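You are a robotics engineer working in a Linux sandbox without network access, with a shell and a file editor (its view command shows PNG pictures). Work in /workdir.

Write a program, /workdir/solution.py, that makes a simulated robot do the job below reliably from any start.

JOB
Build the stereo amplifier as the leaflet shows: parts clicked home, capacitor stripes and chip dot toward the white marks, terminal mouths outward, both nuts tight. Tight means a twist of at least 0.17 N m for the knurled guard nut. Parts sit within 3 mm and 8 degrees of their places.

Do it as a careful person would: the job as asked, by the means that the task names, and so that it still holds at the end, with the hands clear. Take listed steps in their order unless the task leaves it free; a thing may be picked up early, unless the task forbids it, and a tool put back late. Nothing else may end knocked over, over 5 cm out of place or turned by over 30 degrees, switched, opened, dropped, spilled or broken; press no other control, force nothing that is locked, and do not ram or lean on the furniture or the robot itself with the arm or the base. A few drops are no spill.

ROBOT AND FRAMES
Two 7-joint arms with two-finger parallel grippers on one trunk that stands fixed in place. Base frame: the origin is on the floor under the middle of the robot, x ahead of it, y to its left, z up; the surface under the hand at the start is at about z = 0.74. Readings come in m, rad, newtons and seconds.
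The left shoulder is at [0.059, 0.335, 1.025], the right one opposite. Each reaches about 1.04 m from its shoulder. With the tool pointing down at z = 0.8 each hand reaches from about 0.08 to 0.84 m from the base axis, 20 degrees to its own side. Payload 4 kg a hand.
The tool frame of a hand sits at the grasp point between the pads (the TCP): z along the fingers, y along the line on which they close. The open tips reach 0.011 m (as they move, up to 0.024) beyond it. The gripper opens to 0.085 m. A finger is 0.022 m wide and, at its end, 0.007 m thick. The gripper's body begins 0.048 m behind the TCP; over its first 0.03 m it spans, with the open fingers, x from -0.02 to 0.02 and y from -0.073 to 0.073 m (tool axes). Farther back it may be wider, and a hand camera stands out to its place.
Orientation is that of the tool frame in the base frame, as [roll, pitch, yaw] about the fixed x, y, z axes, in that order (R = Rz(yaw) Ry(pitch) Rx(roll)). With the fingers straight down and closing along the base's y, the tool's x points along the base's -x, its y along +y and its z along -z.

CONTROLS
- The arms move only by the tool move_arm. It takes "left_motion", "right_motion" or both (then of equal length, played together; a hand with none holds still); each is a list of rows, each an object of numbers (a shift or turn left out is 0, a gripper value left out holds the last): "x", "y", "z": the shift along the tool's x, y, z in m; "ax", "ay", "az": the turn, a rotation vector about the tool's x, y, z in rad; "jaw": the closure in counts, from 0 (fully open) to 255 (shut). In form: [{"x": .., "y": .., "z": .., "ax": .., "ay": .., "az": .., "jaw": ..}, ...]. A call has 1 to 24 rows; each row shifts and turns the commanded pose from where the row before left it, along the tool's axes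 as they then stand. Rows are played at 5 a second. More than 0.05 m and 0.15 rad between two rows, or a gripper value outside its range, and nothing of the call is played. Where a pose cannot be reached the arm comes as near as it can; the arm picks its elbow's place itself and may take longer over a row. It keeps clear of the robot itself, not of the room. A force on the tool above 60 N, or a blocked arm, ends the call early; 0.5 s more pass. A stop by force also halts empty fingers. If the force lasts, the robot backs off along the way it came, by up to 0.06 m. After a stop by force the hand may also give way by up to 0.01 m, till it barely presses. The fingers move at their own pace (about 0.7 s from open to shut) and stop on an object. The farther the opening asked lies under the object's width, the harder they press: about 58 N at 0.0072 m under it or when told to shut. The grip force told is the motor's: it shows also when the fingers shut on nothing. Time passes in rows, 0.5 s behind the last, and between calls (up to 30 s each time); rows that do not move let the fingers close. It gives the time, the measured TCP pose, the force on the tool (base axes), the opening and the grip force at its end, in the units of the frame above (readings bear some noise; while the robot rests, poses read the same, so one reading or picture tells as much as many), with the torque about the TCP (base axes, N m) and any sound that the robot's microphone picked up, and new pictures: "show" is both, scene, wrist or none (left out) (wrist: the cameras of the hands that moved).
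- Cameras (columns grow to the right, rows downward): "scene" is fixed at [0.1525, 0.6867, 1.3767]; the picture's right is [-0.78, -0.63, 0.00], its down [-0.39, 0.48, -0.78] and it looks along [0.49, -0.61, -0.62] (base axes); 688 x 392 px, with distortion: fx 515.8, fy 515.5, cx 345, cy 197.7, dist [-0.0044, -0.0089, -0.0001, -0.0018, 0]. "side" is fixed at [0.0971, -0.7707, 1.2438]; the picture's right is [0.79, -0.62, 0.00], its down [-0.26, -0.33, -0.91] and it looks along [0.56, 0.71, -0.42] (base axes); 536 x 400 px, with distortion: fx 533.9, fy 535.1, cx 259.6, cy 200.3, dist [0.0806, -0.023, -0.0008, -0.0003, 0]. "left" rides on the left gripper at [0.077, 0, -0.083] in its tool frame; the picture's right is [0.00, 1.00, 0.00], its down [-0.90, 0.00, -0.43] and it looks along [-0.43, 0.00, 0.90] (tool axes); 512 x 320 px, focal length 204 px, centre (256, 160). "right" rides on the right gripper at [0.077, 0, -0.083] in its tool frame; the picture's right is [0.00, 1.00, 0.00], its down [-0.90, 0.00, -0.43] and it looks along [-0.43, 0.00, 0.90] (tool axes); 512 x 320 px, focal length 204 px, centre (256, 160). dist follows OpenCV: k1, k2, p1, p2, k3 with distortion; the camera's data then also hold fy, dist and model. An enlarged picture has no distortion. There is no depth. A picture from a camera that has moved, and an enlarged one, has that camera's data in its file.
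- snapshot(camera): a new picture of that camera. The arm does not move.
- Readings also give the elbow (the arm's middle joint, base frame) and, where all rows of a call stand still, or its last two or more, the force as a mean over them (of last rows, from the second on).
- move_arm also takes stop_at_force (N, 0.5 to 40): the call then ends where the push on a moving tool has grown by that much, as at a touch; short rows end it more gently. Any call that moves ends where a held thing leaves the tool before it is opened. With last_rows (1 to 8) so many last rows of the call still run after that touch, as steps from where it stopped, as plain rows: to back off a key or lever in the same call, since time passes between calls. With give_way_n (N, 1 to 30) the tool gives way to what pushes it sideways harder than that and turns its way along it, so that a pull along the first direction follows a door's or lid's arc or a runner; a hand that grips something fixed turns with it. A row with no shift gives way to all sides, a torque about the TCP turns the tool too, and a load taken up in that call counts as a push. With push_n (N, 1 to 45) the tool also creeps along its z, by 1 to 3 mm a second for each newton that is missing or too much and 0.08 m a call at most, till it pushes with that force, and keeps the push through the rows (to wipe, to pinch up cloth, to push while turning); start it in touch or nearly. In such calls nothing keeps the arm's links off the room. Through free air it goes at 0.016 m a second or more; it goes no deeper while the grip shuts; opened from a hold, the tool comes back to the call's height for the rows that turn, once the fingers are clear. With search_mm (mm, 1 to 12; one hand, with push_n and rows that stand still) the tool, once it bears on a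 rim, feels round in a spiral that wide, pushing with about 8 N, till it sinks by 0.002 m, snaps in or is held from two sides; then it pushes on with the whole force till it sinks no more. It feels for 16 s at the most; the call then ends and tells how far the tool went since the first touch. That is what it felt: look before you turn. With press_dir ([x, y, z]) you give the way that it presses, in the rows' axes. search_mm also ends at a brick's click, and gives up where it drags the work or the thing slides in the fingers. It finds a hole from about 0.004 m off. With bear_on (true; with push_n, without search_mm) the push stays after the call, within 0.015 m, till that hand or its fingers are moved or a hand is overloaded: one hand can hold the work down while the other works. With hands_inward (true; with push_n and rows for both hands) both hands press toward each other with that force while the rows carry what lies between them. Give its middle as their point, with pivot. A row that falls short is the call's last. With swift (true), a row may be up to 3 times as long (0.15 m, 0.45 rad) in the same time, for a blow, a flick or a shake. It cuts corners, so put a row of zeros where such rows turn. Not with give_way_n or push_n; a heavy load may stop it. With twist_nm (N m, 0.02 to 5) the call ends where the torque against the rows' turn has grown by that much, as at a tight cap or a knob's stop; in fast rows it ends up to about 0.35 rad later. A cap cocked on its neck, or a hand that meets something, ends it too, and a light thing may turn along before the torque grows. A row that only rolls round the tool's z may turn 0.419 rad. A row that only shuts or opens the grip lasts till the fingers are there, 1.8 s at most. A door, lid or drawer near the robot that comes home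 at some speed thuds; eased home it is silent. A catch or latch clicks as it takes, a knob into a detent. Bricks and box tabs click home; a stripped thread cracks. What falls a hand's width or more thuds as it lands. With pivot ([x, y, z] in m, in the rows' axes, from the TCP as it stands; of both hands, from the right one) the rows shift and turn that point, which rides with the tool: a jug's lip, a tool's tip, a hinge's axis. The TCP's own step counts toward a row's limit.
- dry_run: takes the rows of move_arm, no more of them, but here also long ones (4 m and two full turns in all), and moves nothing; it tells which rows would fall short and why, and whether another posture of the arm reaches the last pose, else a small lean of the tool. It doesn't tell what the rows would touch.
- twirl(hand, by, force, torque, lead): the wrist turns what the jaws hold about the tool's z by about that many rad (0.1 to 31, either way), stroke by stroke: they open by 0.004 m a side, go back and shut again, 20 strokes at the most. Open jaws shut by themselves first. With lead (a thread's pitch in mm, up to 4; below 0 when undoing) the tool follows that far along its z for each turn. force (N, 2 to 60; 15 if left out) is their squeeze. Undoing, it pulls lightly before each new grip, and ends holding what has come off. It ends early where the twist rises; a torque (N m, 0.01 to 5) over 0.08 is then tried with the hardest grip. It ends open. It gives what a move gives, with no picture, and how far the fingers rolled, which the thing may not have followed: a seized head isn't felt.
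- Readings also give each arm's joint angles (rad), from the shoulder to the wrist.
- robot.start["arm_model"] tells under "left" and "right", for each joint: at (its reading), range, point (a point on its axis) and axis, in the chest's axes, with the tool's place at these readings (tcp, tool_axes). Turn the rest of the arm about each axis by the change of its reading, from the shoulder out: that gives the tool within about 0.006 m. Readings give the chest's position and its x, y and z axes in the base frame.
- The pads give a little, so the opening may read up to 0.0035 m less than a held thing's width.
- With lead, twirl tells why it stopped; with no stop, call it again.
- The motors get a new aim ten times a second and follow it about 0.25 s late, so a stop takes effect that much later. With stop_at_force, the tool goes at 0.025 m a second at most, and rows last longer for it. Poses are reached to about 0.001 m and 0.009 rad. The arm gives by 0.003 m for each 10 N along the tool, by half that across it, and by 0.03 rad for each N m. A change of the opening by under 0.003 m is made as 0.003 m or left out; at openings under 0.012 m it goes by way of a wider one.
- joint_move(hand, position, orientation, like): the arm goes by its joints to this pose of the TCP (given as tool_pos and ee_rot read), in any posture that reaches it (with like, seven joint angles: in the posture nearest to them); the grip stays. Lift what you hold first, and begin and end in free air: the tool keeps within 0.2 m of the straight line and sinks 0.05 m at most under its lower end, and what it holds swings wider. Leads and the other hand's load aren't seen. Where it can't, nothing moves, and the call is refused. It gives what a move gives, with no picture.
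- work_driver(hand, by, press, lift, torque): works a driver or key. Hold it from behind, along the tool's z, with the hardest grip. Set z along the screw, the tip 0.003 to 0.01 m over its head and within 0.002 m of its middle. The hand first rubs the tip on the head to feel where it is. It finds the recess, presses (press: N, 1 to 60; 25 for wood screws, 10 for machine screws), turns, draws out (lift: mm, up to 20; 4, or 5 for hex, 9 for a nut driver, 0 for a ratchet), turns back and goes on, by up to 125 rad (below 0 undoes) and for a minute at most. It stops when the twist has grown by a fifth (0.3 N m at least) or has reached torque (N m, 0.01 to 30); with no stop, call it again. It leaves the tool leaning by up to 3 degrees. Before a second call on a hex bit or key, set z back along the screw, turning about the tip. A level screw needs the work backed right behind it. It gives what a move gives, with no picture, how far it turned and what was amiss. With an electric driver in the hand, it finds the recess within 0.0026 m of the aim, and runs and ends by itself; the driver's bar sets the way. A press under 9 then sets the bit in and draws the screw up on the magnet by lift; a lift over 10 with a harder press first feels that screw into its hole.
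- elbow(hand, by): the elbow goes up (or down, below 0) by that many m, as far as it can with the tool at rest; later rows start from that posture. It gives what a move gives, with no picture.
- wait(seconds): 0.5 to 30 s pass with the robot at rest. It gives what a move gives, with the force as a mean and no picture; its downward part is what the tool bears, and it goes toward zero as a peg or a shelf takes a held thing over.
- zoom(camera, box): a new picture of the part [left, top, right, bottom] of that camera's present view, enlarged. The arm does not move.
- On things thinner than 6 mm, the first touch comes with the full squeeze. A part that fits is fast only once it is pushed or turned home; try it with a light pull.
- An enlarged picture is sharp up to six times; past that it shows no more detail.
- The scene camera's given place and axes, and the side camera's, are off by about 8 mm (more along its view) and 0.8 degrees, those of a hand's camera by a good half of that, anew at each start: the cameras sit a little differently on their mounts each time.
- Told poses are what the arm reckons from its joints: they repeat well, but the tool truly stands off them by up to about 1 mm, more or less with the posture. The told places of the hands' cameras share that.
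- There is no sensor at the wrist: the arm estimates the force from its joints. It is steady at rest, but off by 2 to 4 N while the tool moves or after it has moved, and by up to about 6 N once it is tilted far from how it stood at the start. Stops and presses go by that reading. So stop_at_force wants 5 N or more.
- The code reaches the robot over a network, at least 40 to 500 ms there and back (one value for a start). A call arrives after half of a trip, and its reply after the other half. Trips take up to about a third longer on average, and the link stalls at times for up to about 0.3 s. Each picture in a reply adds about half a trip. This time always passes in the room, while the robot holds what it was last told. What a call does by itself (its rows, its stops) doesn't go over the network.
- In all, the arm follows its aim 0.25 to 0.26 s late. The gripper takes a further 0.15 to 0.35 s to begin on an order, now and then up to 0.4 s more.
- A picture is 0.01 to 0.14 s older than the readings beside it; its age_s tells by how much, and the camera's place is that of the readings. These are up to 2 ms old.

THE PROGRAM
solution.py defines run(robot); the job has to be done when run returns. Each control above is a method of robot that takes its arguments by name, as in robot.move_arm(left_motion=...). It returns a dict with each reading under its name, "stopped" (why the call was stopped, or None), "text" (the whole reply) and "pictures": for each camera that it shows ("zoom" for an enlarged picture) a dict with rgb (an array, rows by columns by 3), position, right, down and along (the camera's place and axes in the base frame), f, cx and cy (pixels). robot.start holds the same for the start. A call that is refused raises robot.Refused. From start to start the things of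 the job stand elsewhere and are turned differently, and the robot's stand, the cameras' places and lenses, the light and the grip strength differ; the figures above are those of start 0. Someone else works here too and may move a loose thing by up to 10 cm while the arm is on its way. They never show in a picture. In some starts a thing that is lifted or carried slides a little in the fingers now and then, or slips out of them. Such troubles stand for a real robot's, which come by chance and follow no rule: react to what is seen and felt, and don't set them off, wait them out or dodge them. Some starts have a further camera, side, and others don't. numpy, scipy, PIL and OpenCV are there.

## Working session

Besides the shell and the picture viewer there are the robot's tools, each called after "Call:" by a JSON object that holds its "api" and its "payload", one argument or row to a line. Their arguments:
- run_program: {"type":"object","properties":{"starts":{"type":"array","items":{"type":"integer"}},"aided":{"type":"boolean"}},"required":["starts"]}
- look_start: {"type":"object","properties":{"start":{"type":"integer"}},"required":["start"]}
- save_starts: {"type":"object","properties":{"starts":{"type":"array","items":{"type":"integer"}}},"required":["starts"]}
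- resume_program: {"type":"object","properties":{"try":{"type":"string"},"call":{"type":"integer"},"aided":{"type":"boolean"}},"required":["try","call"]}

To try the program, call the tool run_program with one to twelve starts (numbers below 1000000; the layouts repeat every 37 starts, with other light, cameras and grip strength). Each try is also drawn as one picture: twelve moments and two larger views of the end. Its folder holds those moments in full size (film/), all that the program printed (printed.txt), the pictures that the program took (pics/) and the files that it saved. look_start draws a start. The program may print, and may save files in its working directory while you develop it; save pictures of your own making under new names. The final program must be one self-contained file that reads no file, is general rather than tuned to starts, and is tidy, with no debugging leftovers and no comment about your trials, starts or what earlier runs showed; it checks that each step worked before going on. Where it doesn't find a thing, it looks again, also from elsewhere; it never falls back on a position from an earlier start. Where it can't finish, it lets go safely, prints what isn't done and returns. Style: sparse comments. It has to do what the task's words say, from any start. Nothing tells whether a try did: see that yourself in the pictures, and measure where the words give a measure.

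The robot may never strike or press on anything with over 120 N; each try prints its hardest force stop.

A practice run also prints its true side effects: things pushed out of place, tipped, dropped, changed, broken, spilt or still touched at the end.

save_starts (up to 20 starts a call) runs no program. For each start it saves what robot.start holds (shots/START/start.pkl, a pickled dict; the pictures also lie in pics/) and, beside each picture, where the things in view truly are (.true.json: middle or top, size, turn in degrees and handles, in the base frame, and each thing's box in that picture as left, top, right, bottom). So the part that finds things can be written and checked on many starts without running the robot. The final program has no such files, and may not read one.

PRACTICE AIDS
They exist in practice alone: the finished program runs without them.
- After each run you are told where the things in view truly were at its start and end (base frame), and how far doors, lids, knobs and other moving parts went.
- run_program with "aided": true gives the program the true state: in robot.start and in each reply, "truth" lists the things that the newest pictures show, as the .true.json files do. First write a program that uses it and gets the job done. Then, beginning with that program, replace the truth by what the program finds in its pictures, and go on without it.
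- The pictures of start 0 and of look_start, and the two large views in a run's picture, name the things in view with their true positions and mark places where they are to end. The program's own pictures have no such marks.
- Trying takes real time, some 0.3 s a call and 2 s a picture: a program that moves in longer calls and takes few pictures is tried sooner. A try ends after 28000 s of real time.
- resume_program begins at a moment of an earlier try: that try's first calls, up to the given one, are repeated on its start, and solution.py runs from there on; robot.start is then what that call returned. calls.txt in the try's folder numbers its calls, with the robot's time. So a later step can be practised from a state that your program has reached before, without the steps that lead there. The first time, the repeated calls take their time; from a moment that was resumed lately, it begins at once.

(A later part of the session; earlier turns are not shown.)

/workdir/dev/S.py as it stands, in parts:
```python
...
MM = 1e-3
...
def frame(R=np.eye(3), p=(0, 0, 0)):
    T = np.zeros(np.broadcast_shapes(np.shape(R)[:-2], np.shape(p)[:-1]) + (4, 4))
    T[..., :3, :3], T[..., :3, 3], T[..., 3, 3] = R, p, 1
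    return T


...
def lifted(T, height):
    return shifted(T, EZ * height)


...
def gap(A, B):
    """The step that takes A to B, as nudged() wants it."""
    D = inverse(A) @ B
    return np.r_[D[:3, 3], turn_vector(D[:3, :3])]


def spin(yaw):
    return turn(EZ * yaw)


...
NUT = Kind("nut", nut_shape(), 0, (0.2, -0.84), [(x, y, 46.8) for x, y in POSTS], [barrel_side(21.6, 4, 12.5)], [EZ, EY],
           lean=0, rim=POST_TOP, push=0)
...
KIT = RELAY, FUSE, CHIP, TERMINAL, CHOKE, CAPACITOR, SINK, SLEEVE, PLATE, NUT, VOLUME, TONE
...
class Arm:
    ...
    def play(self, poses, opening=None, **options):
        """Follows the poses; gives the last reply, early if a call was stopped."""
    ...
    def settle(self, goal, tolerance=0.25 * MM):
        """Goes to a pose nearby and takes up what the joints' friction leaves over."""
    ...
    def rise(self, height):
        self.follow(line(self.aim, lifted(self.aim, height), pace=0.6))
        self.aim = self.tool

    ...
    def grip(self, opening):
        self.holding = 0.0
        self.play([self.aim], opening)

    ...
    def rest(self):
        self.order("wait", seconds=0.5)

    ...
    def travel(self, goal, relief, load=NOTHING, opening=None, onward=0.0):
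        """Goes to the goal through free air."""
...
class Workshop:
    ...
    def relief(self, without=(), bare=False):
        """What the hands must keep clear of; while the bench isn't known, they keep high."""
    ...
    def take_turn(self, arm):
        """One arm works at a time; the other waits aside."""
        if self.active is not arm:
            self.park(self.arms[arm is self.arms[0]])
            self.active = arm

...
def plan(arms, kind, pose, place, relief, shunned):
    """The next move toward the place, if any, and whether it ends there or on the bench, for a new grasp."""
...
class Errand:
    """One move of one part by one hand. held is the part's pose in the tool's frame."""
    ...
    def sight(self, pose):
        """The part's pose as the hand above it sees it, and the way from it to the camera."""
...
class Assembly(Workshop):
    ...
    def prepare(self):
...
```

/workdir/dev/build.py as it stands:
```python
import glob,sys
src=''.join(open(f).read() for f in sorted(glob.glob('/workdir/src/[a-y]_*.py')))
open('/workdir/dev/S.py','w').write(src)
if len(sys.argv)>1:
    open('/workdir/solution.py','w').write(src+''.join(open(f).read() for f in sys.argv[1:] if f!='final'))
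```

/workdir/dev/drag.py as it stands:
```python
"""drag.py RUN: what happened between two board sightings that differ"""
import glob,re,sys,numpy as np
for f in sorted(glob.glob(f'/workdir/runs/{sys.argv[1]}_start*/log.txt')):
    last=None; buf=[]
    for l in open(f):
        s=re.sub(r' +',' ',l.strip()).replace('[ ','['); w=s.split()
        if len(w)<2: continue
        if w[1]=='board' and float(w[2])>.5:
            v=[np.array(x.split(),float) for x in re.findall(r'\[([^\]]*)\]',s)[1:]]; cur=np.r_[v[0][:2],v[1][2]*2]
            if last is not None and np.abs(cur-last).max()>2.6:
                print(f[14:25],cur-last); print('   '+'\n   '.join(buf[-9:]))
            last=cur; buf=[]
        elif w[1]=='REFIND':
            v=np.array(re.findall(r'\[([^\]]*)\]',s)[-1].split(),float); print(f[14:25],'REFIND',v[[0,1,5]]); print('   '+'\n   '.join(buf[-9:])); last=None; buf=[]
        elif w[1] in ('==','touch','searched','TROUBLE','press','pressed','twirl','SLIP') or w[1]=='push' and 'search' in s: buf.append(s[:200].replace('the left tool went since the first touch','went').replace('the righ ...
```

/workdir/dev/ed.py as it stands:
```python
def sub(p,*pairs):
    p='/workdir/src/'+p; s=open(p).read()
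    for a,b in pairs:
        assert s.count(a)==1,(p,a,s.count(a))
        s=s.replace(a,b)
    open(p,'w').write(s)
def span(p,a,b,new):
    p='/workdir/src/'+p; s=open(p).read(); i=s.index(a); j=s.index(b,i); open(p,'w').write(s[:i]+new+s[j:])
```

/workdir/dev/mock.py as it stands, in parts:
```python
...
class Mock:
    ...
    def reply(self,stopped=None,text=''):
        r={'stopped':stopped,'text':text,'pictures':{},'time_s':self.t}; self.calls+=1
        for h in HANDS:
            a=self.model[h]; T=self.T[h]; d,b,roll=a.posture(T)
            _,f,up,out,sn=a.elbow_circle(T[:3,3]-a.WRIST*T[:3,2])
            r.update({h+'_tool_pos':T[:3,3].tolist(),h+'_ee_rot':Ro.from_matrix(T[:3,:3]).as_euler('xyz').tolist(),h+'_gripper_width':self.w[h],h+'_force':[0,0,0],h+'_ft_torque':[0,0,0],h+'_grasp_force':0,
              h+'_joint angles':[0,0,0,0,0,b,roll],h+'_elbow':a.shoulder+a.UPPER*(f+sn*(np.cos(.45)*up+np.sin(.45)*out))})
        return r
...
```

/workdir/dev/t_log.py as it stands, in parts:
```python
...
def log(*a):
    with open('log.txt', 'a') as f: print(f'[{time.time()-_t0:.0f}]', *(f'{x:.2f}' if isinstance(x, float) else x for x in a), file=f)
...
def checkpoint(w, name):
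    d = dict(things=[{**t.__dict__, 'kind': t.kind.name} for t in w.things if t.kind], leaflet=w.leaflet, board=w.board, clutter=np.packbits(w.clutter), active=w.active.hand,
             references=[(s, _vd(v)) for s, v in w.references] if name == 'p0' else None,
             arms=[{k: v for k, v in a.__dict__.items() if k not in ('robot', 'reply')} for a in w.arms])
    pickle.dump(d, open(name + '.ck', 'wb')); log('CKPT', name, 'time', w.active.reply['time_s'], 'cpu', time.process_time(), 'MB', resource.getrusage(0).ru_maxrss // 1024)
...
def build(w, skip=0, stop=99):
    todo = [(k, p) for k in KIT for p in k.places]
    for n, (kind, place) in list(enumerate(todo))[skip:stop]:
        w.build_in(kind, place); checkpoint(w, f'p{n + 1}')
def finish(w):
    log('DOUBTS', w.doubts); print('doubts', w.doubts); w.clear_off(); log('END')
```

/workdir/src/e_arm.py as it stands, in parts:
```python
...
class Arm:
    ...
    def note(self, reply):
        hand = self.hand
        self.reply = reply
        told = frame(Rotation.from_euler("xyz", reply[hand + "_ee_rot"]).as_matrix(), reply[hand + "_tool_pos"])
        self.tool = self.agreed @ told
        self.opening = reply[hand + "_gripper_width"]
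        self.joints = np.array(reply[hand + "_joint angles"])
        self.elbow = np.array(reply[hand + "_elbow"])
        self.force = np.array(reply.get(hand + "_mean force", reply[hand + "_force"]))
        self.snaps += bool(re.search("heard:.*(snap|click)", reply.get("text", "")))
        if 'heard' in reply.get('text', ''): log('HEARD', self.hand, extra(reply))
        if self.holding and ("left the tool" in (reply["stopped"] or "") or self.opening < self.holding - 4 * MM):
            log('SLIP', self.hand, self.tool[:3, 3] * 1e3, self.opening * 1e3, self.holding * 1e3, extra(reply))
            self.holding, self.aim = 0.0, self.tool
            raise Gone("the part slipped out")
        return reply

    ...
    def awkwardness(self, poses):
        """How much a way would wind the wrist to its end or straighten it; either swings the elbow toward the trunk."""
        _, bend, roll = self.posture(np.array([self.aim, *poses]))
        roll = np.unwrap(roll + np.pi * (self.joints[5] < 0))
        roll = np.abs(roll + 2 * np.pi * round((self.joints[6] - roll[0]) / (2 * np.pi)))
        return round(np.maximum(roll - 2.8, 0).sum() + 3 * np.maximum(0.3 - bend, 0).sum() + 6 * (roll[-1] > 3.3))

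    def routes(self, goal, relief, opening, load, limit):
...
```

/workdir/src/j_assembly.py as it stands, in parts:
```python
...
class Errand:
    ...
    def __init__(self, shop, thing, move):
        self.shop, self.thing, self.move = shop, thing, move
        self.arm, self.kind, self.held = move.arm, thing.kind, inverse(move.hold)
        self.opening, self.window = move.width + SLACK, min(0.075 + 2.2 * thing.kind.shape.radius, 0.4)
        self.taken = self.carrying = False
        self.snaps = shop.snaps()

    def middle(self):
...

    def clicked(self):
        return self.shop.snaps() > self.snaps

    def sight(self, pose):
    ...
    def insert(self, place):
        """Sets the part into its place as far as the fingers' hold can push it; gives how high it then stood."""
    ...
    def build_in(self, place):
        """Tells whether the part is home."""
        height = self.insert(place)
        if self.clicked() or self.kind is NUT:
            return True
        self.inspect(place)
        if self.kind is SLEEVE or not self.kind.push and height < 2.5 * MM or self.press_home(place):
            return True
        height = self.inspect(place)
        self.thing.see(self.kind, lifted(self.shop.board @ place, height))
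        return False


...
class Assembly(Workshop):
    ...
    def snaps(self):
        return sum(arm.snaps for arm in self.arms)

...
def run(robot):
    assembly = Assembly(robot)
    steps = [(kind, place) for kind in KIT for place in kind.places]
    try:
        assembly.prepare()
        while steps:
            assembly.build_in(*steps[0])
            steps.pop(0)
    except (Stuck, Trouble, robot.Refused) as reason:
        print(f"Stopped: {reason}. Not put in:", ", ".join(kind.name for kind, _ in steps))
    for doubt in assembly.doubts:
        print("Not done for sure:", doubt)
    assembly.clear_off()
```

```bash
cd /workdir; grep -B3 FOLLOW runs/022*/log.txt | grep -E "FOLLOW| go " | cut -c6-330; grep -m2 "stops so far" runs/022_start63/log.txt | cut -c1-400; for s in runs/022*; do grep -q "close on the fuse" $s/log.txt && { echo $s; grep -E -B7 "TROUBLE.*fuse" $s/log.txt | grep -E "PLAN|sight|down|ground|grip|TROUB" | cut -c1-130; }; done
```

```text
022_start62/log.txt-[2161]     go left 52 0 True [ 1.4  1.1  0.5  1.6 -0.5 -0.4 -0.2] -0.42
022_start62/log.txt:[2176] FOLLOW [ 109.5  -14.9  -67.8  563.5   97.1 1774.5] [-1.3 -0.7  1.2] [ 1.6  1.7  2.   1.6 -1.5  1.8 -3.1] left hand out of reach, approached as far as the arm can: row 11 (row 11: joint 7 at its end (1 is at the shoulder); short by 0.004 m and 0.052 rad)
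022_start79/log.txt-[1256]     go left 35 0 True [ 0.7  0.8  0.7  2.   0.3 -0.1 -1.1] -0.49
022_start79/log.txt:[1265] FOLLOW [-88.3 -24.5  30.8  90.5  29.5 746.1] [-1.5 -0.2 -1.4] [ 1.5  2.1  2.5  1.9 -1.3  2.  -3.1] left hand out of reach, approached as far as the arm can: row 2 (row 2: joint 7 at its end (1 is at the shoulder); short by 0.005 m and 0.052 rad)
[641]   extra [ 1.7  6.4 51.1] stops so far: 1 | stopped in row 6 (left hand): the arm was blocked; the commanded pose is now the measured one
[646]   push 2 {} [ 4.4 88.8 48.1] F [-0.7  0.7  2.2] stops so far: 1
runs/022_start58
[431] sight sight_002 0.92 53.44 [ 0.3  1.  -0. ] [ 0.  -0.2 -0. ]
[437] down 1.57 [0.7 0.6 1. ] [-1.5  0.   1.8]
[440] ground 2.40 [-3.5  1.8 12.6]
[445] grip 10.10 19.00 [-0.4  0.4  2.1] [-0.1 -0.6 -1.8] 0.70
[445] TROUBLE Gone the fingers didn't close on the fuse as they should [-118.2   99.5    3. ]
[469] sight sight_003 0.90 42.76 [-1.1 -0.7  0. ] [-0.2  0.1  0.1]
[477] down 1.57 [ 0.4  0.5 -0.1] [-1.5 -0.7  1. ]
[480] ground 1.36 [-3.3 -2.8  7.1]
[484] grip 9.60 19.00 [-0.8 -0.5  1.5] [ 0.4  1.  -1.9] 0.90
[484] TROUBLE Gone the fingers didn't close on the fuse as they should [-119.3  100.     2.3]
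[504] sight sight_004 0.88 50.44 [ 0.7 -0.5  0.1] [-0.1  0.  -0. ]
[510] down 1.57 [0.5 0.4 0.3] [-2.1 -2.1  8. ]
[512] ground 1.88 [-2.  -2.2  8. ]
[518] grip 9.10 19.00 [-1.2  0.9  2.1] [-1.1  0.  -1.9] 0.60
[518] TROUBLE Gone the fingers didn't close on the fuse as they should [-118.2   98.5    2.3]
[576] == PLAN fuse right 50 -40 9.15 True [-150.4 -120.3  -25.1] [ 0.  85.   4.8]
[584] sight sight_006 0.61 6.70 [ 0.5 -2.5 -0. ] [ 1.5  0.  -0. ]
[584] TROUBLE Gone the fuse isn't where it was [-137.3 -133.    45.9]
[600] == PLAN fuse right 50 -40 11.65 True [-150.5 -121.8  -25.4] [ 0.  85.   4.8]
[607] sight sight_007 0.60 6.38 [ 0.5 -0.8 -0. ] [ 0.6  0.  -0. ]
[607] TROUBLE Gone the fuse isn't where it was [-136.8 -133.3   47.6]
[626] sight sight_008 0.92 49.99 [ 0.8 -0.5  0.2] [ 0.1 -0.2 -0.1]
[629] down 1.48 [-0.4 -0.3 -1.2] [-2.6 -2.5  5.1]
[630] ground 0.24 [-2.7 -2.4  5.1]
[634] grip 10.10 19.00 [-2.1 -1.2 -1.1] [ 0.3  0.  -0. ] 0.00
[634] TROUBLE Gone the fingers didn't close on the fuse as they should [-135.9 -134.1   -0.8]
runs/022_start63
[490] sight sight_002 0.89 45.22 [0.6 0.6 0.1] [-0.2 -0.2  0. ]
[494] down 1.48 [ 0.5 -0.5 -1.3] [-3.5 -1.1  3.6]
[495] ground 0.21 [-3.5 -1.1  3.7]
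[502] grip 8.70 19.00 [-2.4 -0.6 -1.6] [-0.5  0.6  0.3] 0.00
[502] TROUBLE Gone the fingers didn't close on the fuse as they should [-104.8  304.1   -0.6]
[900] TROUBLE Trouble the fuse sits askew [35.5 65.  90.3]
[902] == PLAN fuse right 44 20 3.84 True [ 1.8 84.  13.1] [ 0.  85.   4.8]
[908] sight sight_006 0.00 -270.00 [0. 0. 0.] [0. 0. 0.]
[908] TROUBLE Gone the fuse isn't where it was [11.3 67.5 85. ]
```

```bash
cd /workdir/dev; cat > q.py <<'E'
import glob,re,numpy as np
n=0
for f in sorted(glob.glob('/workdir/runs/022_start*/log.txt')):
    L=[re.sub(r' +',' ',l.strip()).replace('[ ','[') for l in open(f)]
    for i,s in enumerate(L):
        w=s.split()
        if len(w)>2 and w[1]=='go':
            j=np.array(re.findall(r'\[([^\]]*)\]',s)[1].split(),float); n+=w[5]=='True'
            e=np.array(re.findall(r'\[([^\]]*)\]',L[i+1])[1].split(),float) if 'went' in L[i+1] else np.ones(7)*9
            if j[5]<.35 or e[5]<.35 or e[1]>1.45 or int(w[4])>3: print(f[23:25],s[:75],'>',L[i+1][7:70])
print(n)
E
python3 q.py
```

```text
54 [455] go left 29 0 True [-1. 0.8 -0.5 1.9 -0.4 0.8 2.2] 0.41 > ent [1.6 1.2 1.1 2.1 0.7 -0.3 1.3] -0.96
54 [500] go left 10 30 False [1.6 1. 1.1 2.1 0.7 -0.3 1.3] -0.88 > ent [-0.3 0.2 -0.4 1.7 0.1 1.3 3. ] 0.08
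54 [2346] go right 22 0 True [0. 1.1 0.3 0.9 -0.2 1.2 -1. ] -0.23 > HEARD right heard: thud | stopped in row 11 (right hand): the h
55 [482] go left 24 0 True [-0.7 1.1 -0.5 1.3 -0.3 1.4 2.3] 0.44 > ent [1.2 0.8 0.8 2.1 0.4 -0.2 2. ] -0.53
55 [527] go left 8 28 False [1.2 0.7 0.8 2.1 0.4 -0.1 2. ] -0.47 > ent [0. 0.1 -0. 1.7 0. 1.3 3.1] 0.01
55 [642] go left 16 0 True [1. 1.1 -0.3 1. 0.5 1.6 0.3] 0.31 > ent [-0.2 1.5 -1.1 1.5 0.2 0.9 1.7] 1.16
56 [606] go right 30 0 False [-0.1 0.2 0.7 1.9 -0.1 1.2 0.2] -0.12 > ent [1. 0.8 0.8 2.1 0.6 -0.2 1.7] -0.55
56 [625] go right 50 8 True [1. 0.8 0.9 2.1 0.6 -0.2 1.7] -0.58 > ent [1.1 0.8 2. 1.7 -0.7 1.7 -2.5] -1.25
57 [483] go left 18 2 False [0.5 0.8 -0. 1.2 0. 1.1 -1.6] 0.05 > ent [-1.1 0.9 -0.8 2.1 -0.7 -0.1 -1.5] 0.62
57 [512] go left 28 4 True [-1.1 0.9 -0.9 2.1 -0.7 -0.1 -1.5] 0.65 > ent [0.6 0.8 -0.1 2.2 -0.8 -0.9 0.2] 0.12
57 [603] go left 6 0 True [0.6 0.8 -0.1 2.3 -0.8 -1. 0.1] 0.11 > ent [0.6 0.8 -0.1 2.2 -0.9 -0.8 0.2] 0.09
57 [647] go left 8 0 False [0.7 0.6 0.1 2. -1.8 -0.3 1.2] -0.03 > ent [-0.9 0.4 -1.3 1.7 -2.8 -1.3 2.6] 0.45
57 [816] go right 35 0 False [-0.4 1.1 -0.7 1.6 -0.7 0.8 2.1] 0.62 > ent [0.9 1.5 1.3 1.3 -0.7 0.4 -0.8] -1.29
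57 [941] go right 24 0 True [0.1 1. -0.6 1.7 -0.6 0.8 2.2] 0.48 > ent [1.6 1.1 1. 2.2 -0.1 -0.3 2. ] -0.80
57 [994] go right 50 3 True [1.7 1.1 1. 2.2 -0.1 -0.2 2. ] -0.83 > went [0.6 0.9 -0.4 2.2 -1. -1.1 -2.8] 0.31
57 [1055] go right 6 0 True [0.7 0.9 -0.4 2.2 -1.1 -1.1 -2.8] 0.32 > went [0.7 0.9 -0.4 2.1 -1.2 -1.1 -2.8] 0.32
57 [1110] go right 18 0 True [0.7 0.8 -0.4 2.1 -1.3 -1.1 -2.7] 0.30 > went [-0.1 1.2 -1.2 1.7 -2.6 -0.8 -2. ] 1.05
57 [1126] go right 15 0 False [0. 1. -0.9 1.7 -3. -0.7 -1.6] 0.75 > went [-0.9 0.5 -1.5 1.7 -2.6 -1.4 -1.6] 0.71
57 [1172] go left 22 0 True [0.6 1.1 -0.4 1.2 0.4 1.7 -0. ] 0.34 > went [1.6 1.1 0.9 1.9 0.9 0. -2.1] -0.78
57 [1245] go left 6 0 True [1.7 1.1 1. 2. 0.8 -0.1 -2.1] -0.85 > went [1.6 1.1 0.9 1.9 0.8 0.1 -2. ] -0.72
57 [1253] go left 18 0 True [1.6 1. 0.9 1.9 0.8 0.2 -2. ] -0.66 > went [0.7 1.1 -0.3 1.2 0.3 1.6 0. ] 0.24
57 [1305] go right 24 0 True [-0.1 1.2 -0.9 1.6 -0.1 0.7 1.8] 0.79 > went [1.7 1.1 1. 2.2 0.2 -0.3 1.7] -0.89
57 [1349] go right 52 3 False [1.7 1. 1. 2.2 -0.1 -0.2 2.1] -0.77 > went [1.1 0.8 2. 1.7 -0.8 1.8 -2.3] -1.29
58 [875] go right 18 0 False [0.6 0.9 -0.5 1.3 0.4 1.2 -0.5] 0.46 > ent [-0.2 1.5 -1.3 1.5 0.6 1. 1.4] 1.31
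58 [1390] go left 30 0 False [0.1 0.2 0.9 1.9 -0.1 1.2 0.1] -0.15 > went [0.1 0.8 0.4 1.9 0.4 -0.2 2.4] -0.27
58 [1413] go left 10 31 True [0.1 0.8 0.4 1.9 0.4 -0.2 2.4] -0.28 > went [-0. 0.2 -0.2 1.7 0. 1.3 2.5] 0.06
60 [812] go right 20 0 False [0.8 0.8 -0.2 1.6 0.2 0.8 -0.4] 0.16 > ent [-0.2 1.5 -1.2 1.5 0.3 0.9 1.7] 1.22
61 [1195] go left 24 0 False [0.7 1. 0.1 0.8 0.1 1.2 -0.7] -0.02 > went [-0.4 0.8 -0.4 1.9 -1.4 0.3 -0.8] 0.29
61 [1233] go left 47 0 True [-0.4 0.8 -0.4 1.9 -1.5 0.2 -0.8] 0.33 > SLIP left [-162.4 127.6 87.5] 10.30 22.10 stopped in row 14 (le
62 [533] go left 40 0 True [1.5 1.3 0.4 0.9 0.4 1.7 -2.3] -0.39 > ent [0.4 0.6 -0.2 2. 1.6 0.3 1.1] 0.11
62 [737] go right 36 0 True [0.1 1. -0.5 1.5 -0.5 0.9 2.2] 0.45 > LIP right [-102. -38.4 57.4] 10.90 19.80 stopped in row 17 (rig
62 [1173] go right 23 0 True [0.3 1.1 -0.2 1.6 -1. 1.1 2.6] 0.17 > went [1. 0.8 0.5 1.6 -0.1 0.3 2.5] -0.36
62 [2136] go left 22 0 False [0.1 0.8 -0.5 1.2 0.4 1.2 1.6] 0.39 > went [1.4 1.1 0.5 1.6 -0.5 -0.4 -0.2] -0.43
62 [2161] go left 52 0 True [1.4 1.1 0.5 1.6 -0.5 -0.4 -0.2] -0.42 > FOLLOW [109.5 -14.9 -67.8 563.5 97.1 1774.5] [-1.3 -0.7 1.2] [1
62 [2180] go left 41 9 True [1.6 1.5 1.9 1.6 -1.4 1.7 -3.1] -1.84 > went [1.1 0.2 1.2 1.7 -0.2 1.3 2.5] -0.32
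62 [2204] go left 18 0 True [-0.6 0.2 -0.8 1.7 0.1 1.3 1.4] 0.19 > went [1.5 1.2 0.7 1.6 -0.2 -0.4 -0.6] -0.62
62 [2227] go left 18 9 False [1.5 1.1 0.7 1.6 -0.2 -0.3 -0.6] -0.61 > went [-0.1 0.1 -0.2 1.7 0. 1.3 0.5] 0.04
62 [2234] go left 18 0 False [-0.6 0.2 -0.8 1.7 0.1 1.3 1.4] 0.19 > went [0.2 1.4 -1. 1.2 0. 0.3 1.4] 1.05
62 [2262] go left 18 0 True [0.4 1.2 -0.5 1.2 -1.2 0.5 2.2] 0.46 > SLIP left [-64.5 -278.9 39.5] 12.50 22.10 stopped in row 4 (lef
63 [542] go left 23 0 True [-0.6 1.1 -0.5 1.4 -0.2 1.2 2.3] 0.48 > ent [1.1 0.9 0.7 1.9 0.7 -0. 1.7] -0.46
63 [598] go left 20 0 False [1.1 0.8 0.6 1.9 0.7 0.1 1.7] -0.38 > ent [0.6 1. 0.3 0.8 -0.2 1.3 0.6] -0.21
63 [1479] go left 20 0 True [-0.4 1. -0.4 1.1 0.2 1. 0.7] 0.35 > HEARD left heard: thud | stops so far: 3 | stopped in row 11 (l
79 [548] go left 15 0 False [0.4 0.8 0. 1.4 -0. 1. -1.7] 0.01 > ent [0.8 1. 0.9 1.9 0.8 0.1 -2.1] -0.73
79 [574] go left 40 0 True [0.7 1. 0.9 1.9 0.8 0.1 -2. ] -0.72 > ent [0.6 0.7 0.2 2.3 2.7 0.5 -0. ] -0.10
79 [628] go left 12 0 False [0.6 0.6 0.2 2.3 2.7 0.4 0.1] -0.10 > ent [1.1 0.3 1.3 1.7 2.9 -1.3 -0.7] -0.36
79 [685] go right 40 0 False [-0.1 0.2 0.7 1.8 -0.1 1.2 -0.2] -0.13 > ent [1.5 0.8 0.7 2.1 0.5 -0.3 2. ] -0.47
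79 [717] go right 50 10 True [1.5 0.8 0.7 2.1 0.5 -0.3 2. ] -0.49 > ent [1.2 0.5 1.6 1.7 -0.5 1.4 -2.1] -0.69
79 [1220] go left 27 0 False [0.2 0.9 -0.5 1.3 0.4 1.1 0.8] 0.39 > went [0.7 0.8 0.7 2. 0.3 -0.1 -1.2] -0.50
79 [1256] go left 35 0 True [0.7 0.8 0.7 2. 0.3 -0.1 -1.1] -0.49 > FOLLOW [-88.3 -24.5 30.8 90.5 29.5 746.1] [-1.5 -0.2 -1.4] [1.5
79 [1268] go left 45 20 True [1.5 2. 2.4 1.8 -1.2 1.9 -3. ] -2.48 > went [1. 0.2 1.2 1.7 -0.2 1.3 2.1] -0.29
79 [1288] go left 22 0 True [-0.6 0.2 -0.8 1.7 0.1 1.3 1.4] 0.18 > went [0.7 0.9 0.8 2. 0.8 -0.1 -1.6] -0.55
79 [1316] go left 8 0 False [0.6 0.8 0.7 2. 0.8 -0.1 -1.5] -0.48 > went [-0. 0.1 -0.1 1.7 0. 1.3 -0.6] 0.02
79 [1322] go left 22 0 False [-0.5 0.2 -0.7 1.7 0.1 1.3 1.4] 0.17 > went [0.7 0.8 0.8 2. 1. -0.1 -1.8] -0.55
79 [1353] go left 23 0 True [0.7 0.9 0.8 2. 0.9 -0.1 -1.8] -0.58 > went [-0.6 1.1 -0.9 2.1 -0.1 0.4 -1.2] 0.82
89 [356] go right 14 0 False [0.6 1.1 -0.4 1. -0.3 0.6 0.1] 0.39 > ent [1.2 1. 0.2 1.2 0.3 0.2 0.4] -0.15
89 [361] go right 24 0 False [1.2 1. 0.2 1.2 0.3 0.2 0.4] -0.15 > ent [-0.9 0.2 -0.2 1.8 0. 1.2 2.5] 0.04
89 [622] go left 33 0 True [-0.4 0.8 -0.1 1.9 -1.4 0.5 2.3] 0.08 > ent [1.5 1.1 0.9 2. 0.1 -0.1 1.9] -0.77
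89 [668] go left 10 30 False [1.5 1. 1. 2. 0.2 -0.1 1.9] -0.73 > ent [-0. 0.1 -0.1 1.7 0. 1.3 3.1] 0.02
89 [1378] go right 14 0 False [0.3 0.4 -0.1 1.7 -0.1 0.8 0.8] 0.05 > went [1.4 1.2 0.5 1.3 -0.7 -0.2 0. ] -0.47
89 [1399] go right 34 0 True [1.5 1.2 0.6 1.3 -0.7 -0.2 0. ] -0.49 > went [0.3 1. 0.6 1.4 -1.1 1.3 -0.9] -0.47
301
```

```bash
cd /workdir/dev; cat > e1.py <<'E'
from ed import *
sub('e_arm.py',('''        return round(np.maximum(roll - 2.8, 0).sum() + 3 * np.maximum(0.3 - bend, 0).sum() + 6 * (roll[-1] > 3.3))
''','''        unsure = roll[-1] > 3.3 or self.joints[5] < 0.3 and len(poses) > 6
        return round(np.maximum(roll - 2.8, 0).sum() + 3 * np.maximum(0.3 - bend, 0).sum() + 6 * unsure)
'''))
E
python3 e1.py; python3 build.py
grep -h -E "twirl" ../runs/022_start5[49]/log.txt | cut -c1-330; grep -c "HEARD.*snap" ../runs/022*/log.txt | cut -d: -f2 | tr '\n' ' '; grep -h "twirl" ../runs/02[0-2]*/log.txt | grep -o "rolled: [-0-9.]*.*" | sed -E 's/rolled: (-?[0-9]+)[0-9.]*/\1/' | cut -c1-100 | sort | uniq -c | sort -rn | head -30
```

```text
[1494] twirl [49.  96.6 78.5] [-1.9  0.1 -0.4] 32.50 fingers rolled: 16.406 | strokes: 6
[1615] twirl [48.7 97.1 77.7] [-1.4 -2.4 -0.6] 32.50 fingers rolled: 15.708 | strokes: 6
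[1691] twirl [49.  97.  76.6] [-0.5  0.5 -0.3] 32.50 fingers rolled: 5.725 | strokes: 4 | stopped: the twist at the wrist rose to the torque asked for
[1888] twirl [ 49.2 -97.2  77.9] [-3.4  0.6 -1.2] 33.60 fingers rolled: 17.104 | strokes: 6
[2028] twirl [ 49.2 -96.   76.1] [-3.3 -1.3 -0.3] 32.50 fingers rolled: 15.708 | strokes: 6
[2113] twirl [ 48.2 -97.2  75.5] [-2.5 -2.4  0.7] 31.10 fingers rolled: 5.411 | strokes: 4 | stopped: the twist at the wrist rose to the torque asked for
[1858] twirl [47.7 96.5 75.7] [ 0.7 -0.6 -0.2] 30.80 fingers rolled: 17.453 | strokes: 6
[2013] twirl [47.6 96.6 73.4] [ 0.1 -1.5 -0.8] 30.80 fingers rolled: 15.708 | strokes: 6
[2110] twirl [47.8 95.9 72.3] [-1.  -0.6 -0.3] 30.80 fingers rolled: 5.411 | strokes: 4 | stopped: the twist at the wrist rose to the torque asked for
[2312] twirl [ 48.7 -97.7  75.7] [-0.4 -2.1  0. ] 32.30 fingers rolled: 17.453 | strokes: 6
[2447] twirl [ 48.7 -97.4  74.1] [-0.1 -0.3 -0.7] 32.30 fingers rolled: 15.708 | strokes: 6
[2524] twirl [ 48.2 -97.5  73.6] [-0.3 -0.2 -0.2] 31.90 fingers rolled: 4.712 | strokes: 4 | stopped: the twist at the wrist rose to the torque asked for
12 12 12 12 12 12 12 13 12 12 12 12      68 15 | strokes: 6
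     32 17 | strokes: 6
     31 5 | strokes: 4 | stopped: the twist at the wrist rose to the torque asked for
     28 16 | strokes: 6
     13 4 | strokes: 4 | stopped: the twist at the wrist rose to the torque asked for
      5 7 | strokes: 5 | stopped: the twist at the wrist rose to the torque asked for
      5 12 | strokes: 5
      4 6 | strokes: 5 | stopped: the twist at the wrist rose to the torque asked for
      2 8 | strokes: 6 | stopped: the twist at the wrist rose to the torque asked for
      2 6 | strokes: 4 | stopped: the twist at the wrist rose to the torque asked for
      2 5 | strokes: 6 | stopped: the twist at the wrist rose to the torque asked for
      2 5 | strokes: 5 | stopped: the twist at the wrist rose to the torque asked for
      2 16 | strokes: 7
      2 14 | strokes: 6
      1 9 | strokes: 6 | stopped: the twist at the wrist rose to the torque asked for
      1 7 | strokes: 6 | stopped: the twist at the wrist rose to the torque asked for
      1 6 | strokes: 7 | stopped: the twist at the wrist rose to the torque asked for
      1 6 | strokes: 6 | stopped: the twist at the wrist rose to the torque asked for
      1 4 | strokes: 5 | stopped: the twist at the wrist rose to the torque asked for
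      1 3 | strokes: 4 | stopped: the twist at the wrist rose to the torque asked for
      1 13 | strokes: 7 | stopped: the twist at the wrist rose to the torque asked for
```

```bash
cd /workdir; grep -l crack runs/0[12]*/log.txt; grep -E "HEARD.*snap|PLAN.*True|TROUBLE" runs/022_start61/log.txt | cut -c1-60 | awk '{printf "%s %s %s; ", $1,$2,$4}'; cat > dev/t_exp.py <<'E'

def twist_test(w):
    for thing in [t for t in w.things if t.kind is NUT]:
        move, last = plan(w.arms, NUT, thing.pose, thing.pose, w.relief([thing]), [])
        e = Errand(w, thing, move); arm = move.arm; w.take_turn(arm)
        arm.travel(lifted(move.start @ move.hold, 0.05), w.relief(), opening=e.opening, onward=0.053)
        pose, ray = e.sight(move.start); arm.settle(lifted(pose @ move.hold, .02)); arm.settle(pose @ move.hold, 0.5 * MM)
        arm.rest(); t0 = arm.reply[arm.hand + '_ft_torque'][2]; arm.grip(0.0); arm.rest(); T0 = arm.tool; out = []
        for k in range(25):
            q = t0 - arm.reply[arm.hand + '_ft_torque'][2]; out.append(f'{gap(T0, arm.tool)[5]:.3f}:{q:.2f}')
            if abs(q) > .4: break
            arm.play([arm.aim @ frame(spin(.008))] * 3)
        log('TWIST', arm.hand, arm.opening * 1e3, *out); arm.grip(e.opening); arm.rise(.05)

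def run(robot):
    w = Assembly(robot)
    try:
        w.prepare(); checkpoint(w, 'p0')
        build(w)
        twist_test(w)
    except Exception:
        log('CRASH', traceback.format_exc()); print(traceback.format_exc()[-200:])
    finish(w)
E
cd dev; python3 build.py t_log.py t_exp.py
```

```text
[379] == relay; [444] HEARD heard:; [505] == fuse; [624] HEARD heard:; [633] == chip; [742] HEARD heard:; [808] == terminal; [866] HEARD heard:; [930] == terminal; [995] HEARD heard:; [1006] == choke; [1063] HEARD heard:; [1072] HEARD heard:; [1074] == choke; [1172] HEARD heard:; [1244] TROUBLE the; [1265] == capacitor; [1326] HEARD heard:; [1392] == capacitor; [1458] HEARD heard:; [1468] == heat; [1519] == sleeve; [1577] == sleeve; [1649] == guard; [1682] TROUBLE the; [1700] == guard; [1810] TROUBLE the; [1932] == nut; [2407] == nut; [2921] == volume; [3057] HEARD heard:; [3071] == tone; [3238] HEARD heard:; [3258] == tone; [3349] HEARD heard:; 
```

```bash
cd /workdir; grep -E "^\[(10[4-7][0-9]|16[5-9][0-9]|17[0-9][0-9]|18[0-2][0-9])\]" runs/022_start61/log.txt | grep -v -E "feel|  go|went \[|doubles" | cut -c1-210
```

```text
[1052] touch [0.4 0.2 1.7] rim 3.80 [-1.5  0.7  1.5]
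[1058]   push 14 {} [ 0.8 43.1 32.8] F [-2.2  1.1 12. ] 
[1063] HEARD left heard: snap
[1063]   push 25 {} [ 0.7 42.9 32. ] F [-3.3  1.  23.8] heard: snap
[1069] HEARD left heard: pop
[1069]   push 2 {} [ 1.1 42.8 32. ] F [-0.7 -1.5  7.4] heard: pop
[1069] pushed True [0.6 0.  0.7]
[1072] HEARD left heard: snap
[1073] CKPT p6 time 1002.30 cpu 54.76 MB 237
[1074] == PLAN choke left 10 10 2.07 True [ 27.6 485.6 -16.6] [  0. -41.   2.]
[1658] sight sight_018 0.94 219.75 [ 0.2 -0.7  0.2] [ 0.4 -0.1  0.1]
[1666] down 2.73 [ 0.8 -0.3 -1.7] [-2.4  0.   4.1]
[1670] ground 1.07 [-2.3 -0.   4.3]
[1679] grip 46.00 46.00 [-1.9 -0.4  1.1] [ 0.9 -0.1 -0.7] 36.70
[1682] SLIP left [135.5 124.2  58.3] 36.70 46.00 stopped in row 2 (left hand): the held thing left the tool; the commanded pose is now the measured one
[1682] TROUBLE Gone the part slipped out [135.5 124.2  58.3]
[1690] orange [136.5  46.6 -10. ] [ 49.6 220.5]
[1700] plate 0.85 [135.4  48.4  -7.4   0.4  -0.9   0.1] ['plate_003', 'plate_004']
[1700] == PLAN guard plate left 30 30 6.59 True [135.4  48.3  -4.9] [48.  0. 42.]
[1705] sight sight_019 0.95 156.64 [-0.2  0.9  0.2] [ 0.1  0.  -0. ]
[1712] down 3.26 [0.2 0.2 0.3] [-1.6 -0.8  1. ]
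[1720] grip 46.00 46.00 [-1.9 -0.4  1.4] [-0.1  0.4 -0.3] 38.20
[1726] hand hand_034 0.92 0.92 0 [ 0.6 -0.5 -0.3] 0.10 46.00
[1732] hand hand_035 0.91 0.91 0 [ 0.3  0.1 -0.1] -0.03 46.00
[1732] board 0.80 985 [-0.   0.  -0.3] [-0.1  0.3  0.1] 0.00
[1748] touch [0.3 0.  1.6] rim 17.00 [-0.9 -1.2  2. ]
[1748] pushed False [0.3 0.  1.6]
[1754] board 0.77 1171 [-0.   0.3 -0.1] [-0.1  0.2  0.1] 0.00
[1755] seated seated_006 0.93 161.54 [-0.4 -0.3  1. ] [-0.2 -0.5 -0.3] True
[1755] CKPT p13 time 1567.70 cpu 85.08 MB 241
[1756] == PLAN nut right 10 10 3.09 False [ 110.5 -169.5  -13.7] [-200.  -10.  -28.]
[1767] sight sight_020 0.81 35.70 [ 0.5  1.1 -0. ] [-0.1 -0.  -3.4]
[1775] down 1.64 [ 0.6  0.9 -0.9] [-2.   2.4  3.6]
[1781] ground 0.75 [-2.1  2.3  3.6]
[1789] grip 21.60 21.60 [-1.2  1.4 -0.1] [ 0.6 -0.1  0.2] 37.10
[1795] hand hand_036 0.73 0.74 1 [-1.   0.1  1.7] 0.08 21.60
[1808] hand hand_037 0.73 0.73 0 [0.1 0.  0. ] -0.12 21.60
[1810] SLIP right [-198.9  -11.5   24.5] 12.00 21.60 stopped in row 1 (right hand): the held thing left the tool; the commanded pose is now the measured one
[1810] TROUBLE Gone the part slipped out [-198.9  -11.5   24.5]
[1813] search ['nut'] [-0.2 -0.   0. ]
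[1816] sv [-0.2 -0.1 -0. ] 0.65 sv_018
[1820] sv [-0.2  0.1 -0. ] 0.31 sv_019
[1824] exam [-169.6   -6.2  -16. ] close_037 nut 0.85 54.78 22.65
[1829] exam [-169.    -4.9  -21.9] close_038 nut 0.79 43.18 15.79
```

```bash
cd /workdir; grep -h HEARD runs/0[12]*/log.txt | grep -o "heard: [^|]*" | sed 's/ *$//' | sort | uniq -c; for f in $(grep -l "HEARD.*pop" runs/0[12]*/log.txt); do echo $f; grep -B5 -A6 "HEARD.*pop" $f | grep -v feel | cut -c1-150; done | head -90
```

```text
      4 heard: pop
    793 heard: snap
      9 heard: thud
runs/018_start11/log.txt
[723] touch [ 0.1 -0.   0.6] rim 3.20 [ 0.5 -0.9  0.2]
[728]   push 14 {} [48.2 -5.5 34.6] F [ 1.2 -1.1 11.5] 
[733] HEARD left heard: snap
[733]   push 25 {} [48.4 -5.7 34. ] F [ 0.9 -1.3 23.2] heard: snap
[738] HEARD left heard: pop
[738]   push 2 {} [48.4 -5.4 34.2] F [ 1.8 -1.3  6.6] heard: pop
[738] pushed True [ 0.1  0.1 -0. ]
[742] HEARD left heard: snap
[743] CKPT p3 time 548.30 cpu 33.74 MB 206
[751] == PLAN terminal left 0 0 1.62 False [-188.1 -256.8  -21. ] [-175.8 -163.4  -21.2]
[751] UNWIND left [ 0.8  1.1  0.8  0.9 -0.4  1.4 -1.8] -0.69
runs/019_start15/log.txt
[640] touch [-0.2 -0.3  0.6] rim 3.20 [0.3 0.1 0.3]
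[645] HEARD left heard: snap
[645]   push 14 {} [47.8  0.7 31.5] F [ 0.5  1.3 10.6] heard: snap
[650] HEARD left heard: pop
[650]   push 2 {} [47.5  0.4 32.3] F [1.5 1.2 5.3] heard: pop
[650] pushed True [-0.3 -0.3  0.7]
[654] CKPT p3 time 589.30 cpu 35.38 MB 203
[658] == PLAN terminal right 10 10 1.78 False [ 206.8 -247.5  -19.8] [-195.8  186.6  -21.2]
[674] sight sight_004 0.88 92.48 [-0.5  0.5  0.1] [ 0.  -0.1  0.2]
runs/021_start49/log.txt
[564] touch [-0.8 -0.1  1.1] rim 3.20 [-0.1  1.1  0.8]
[568]   push 14 {} [46.9  4.4 34.6] F [-1.3  2.1 12.9] 
[574] HEARD left heard: snap
[574]   push 25 {} [46.9  4.6 33.9] F [-2.8  3.1 23.9] heard: snap
[578] HEARD left heard: pop
[578]   push 2 {} [47.   4.4 34.1] F [0.6 2.6 7.3] heard: pop
[578] pushed True [-0.8 -0.1  0.3]
[580] HEARD left heard: snap
[581] CKPT p3 time 521.50 cpu 33.87 MB 213
[582] == PLAN terminal right -40 50 6.17 True [   9.  -147.1  -13.1] [  0.  -89.4   2. ]
[590] sight sight_005 0.87 110.05 [1.8 0.4 0.4] [ 0.1 -0.  -0. ]
runs/022_start61/log.txt
[1052] touch [0.4 0.2 1.7] rim 3.80 [-1.5  0.7  1.5]
[1058]   push 14 {} [ 0.8 43.1 32.8] F [-2.2  1.1 12. ] 
[1063] HEARD left heard: snap
[1063]   push 25 {} [ 0.7 42.9 32. ] F [-3.3  1.  23.8] heard: snap
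[1069] HEARD left heard: pop
[1069]   push 2 {} [ 1.1 42.8 32. ] F [-0.7 -1.5  7.4] heard: pop
[1069] pushed True [0.6 0.  0.7]
[1072] HEARD left heard: snap
[1073] CKPT p6 time 1002.30 cpu 54.76 MB 237
[1074] == PLAN choke left 10 10 2.07 True [ 27.6 485.6 -16.6] [  0. -41.   2.]
[1075]     go left 30 0 False [ 0.4  1.  -0.4  0.9  0.3  1.3  0.9] 0.34
```

```bash
cd /workdir/dev; cat > e1.py <<'E'
from ed import *
sub('e_arm.py',('''        self.snaps += bool(re.search("heard:.*(snap|click)", reply.get("text", "")))
''','''        heard = " ".join(re.findall("heard:.*", reply.get("text", "")))
        self.snaps += heard.count("snap") + heard.count("click") - heard.count("pop")
'''))
sub('j_assembly.py',('''        """Tells whether the part is home."""
        height = self.insert(place)
''','''        """Tells whether the part is home."""
        self.snaps = self.shop.snaps()
        height = self.insert(place)
'''),('''        self.taken = self.carrying = False
        self.snaps = shop.snaps()
''','''        self.taken, self.carrying, self.snaps = False, False, 0
'''),('''    def clicked(self):
''','''    def clicked(self):
        """Whether the part was heard to snap in, and not to pop out again."""
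'''),('''            steps.pop(0)
''','''            steps.pop(0)
        if assembly.snaps() < sum(len(kind.places) for kind in KIT if kind.push):
            assembly.doubts.append("not every part was heard to click home and stay")
'''))
E
python3 e1.py; python3 build.py t_log.py t_exp.py; python3 lint.py
```

```text
unused globals ['_calls', 'restore', 'run']
unused methods []
unused attrs []
long lines [944, 1018, 1583, 1608, 1660, 1733, 1776, 1998, 2033, 2060, 2099, 2188, 2294, 2393, 2394, 2399, 2401, 2404, 2409, 2410] lines 2446
```

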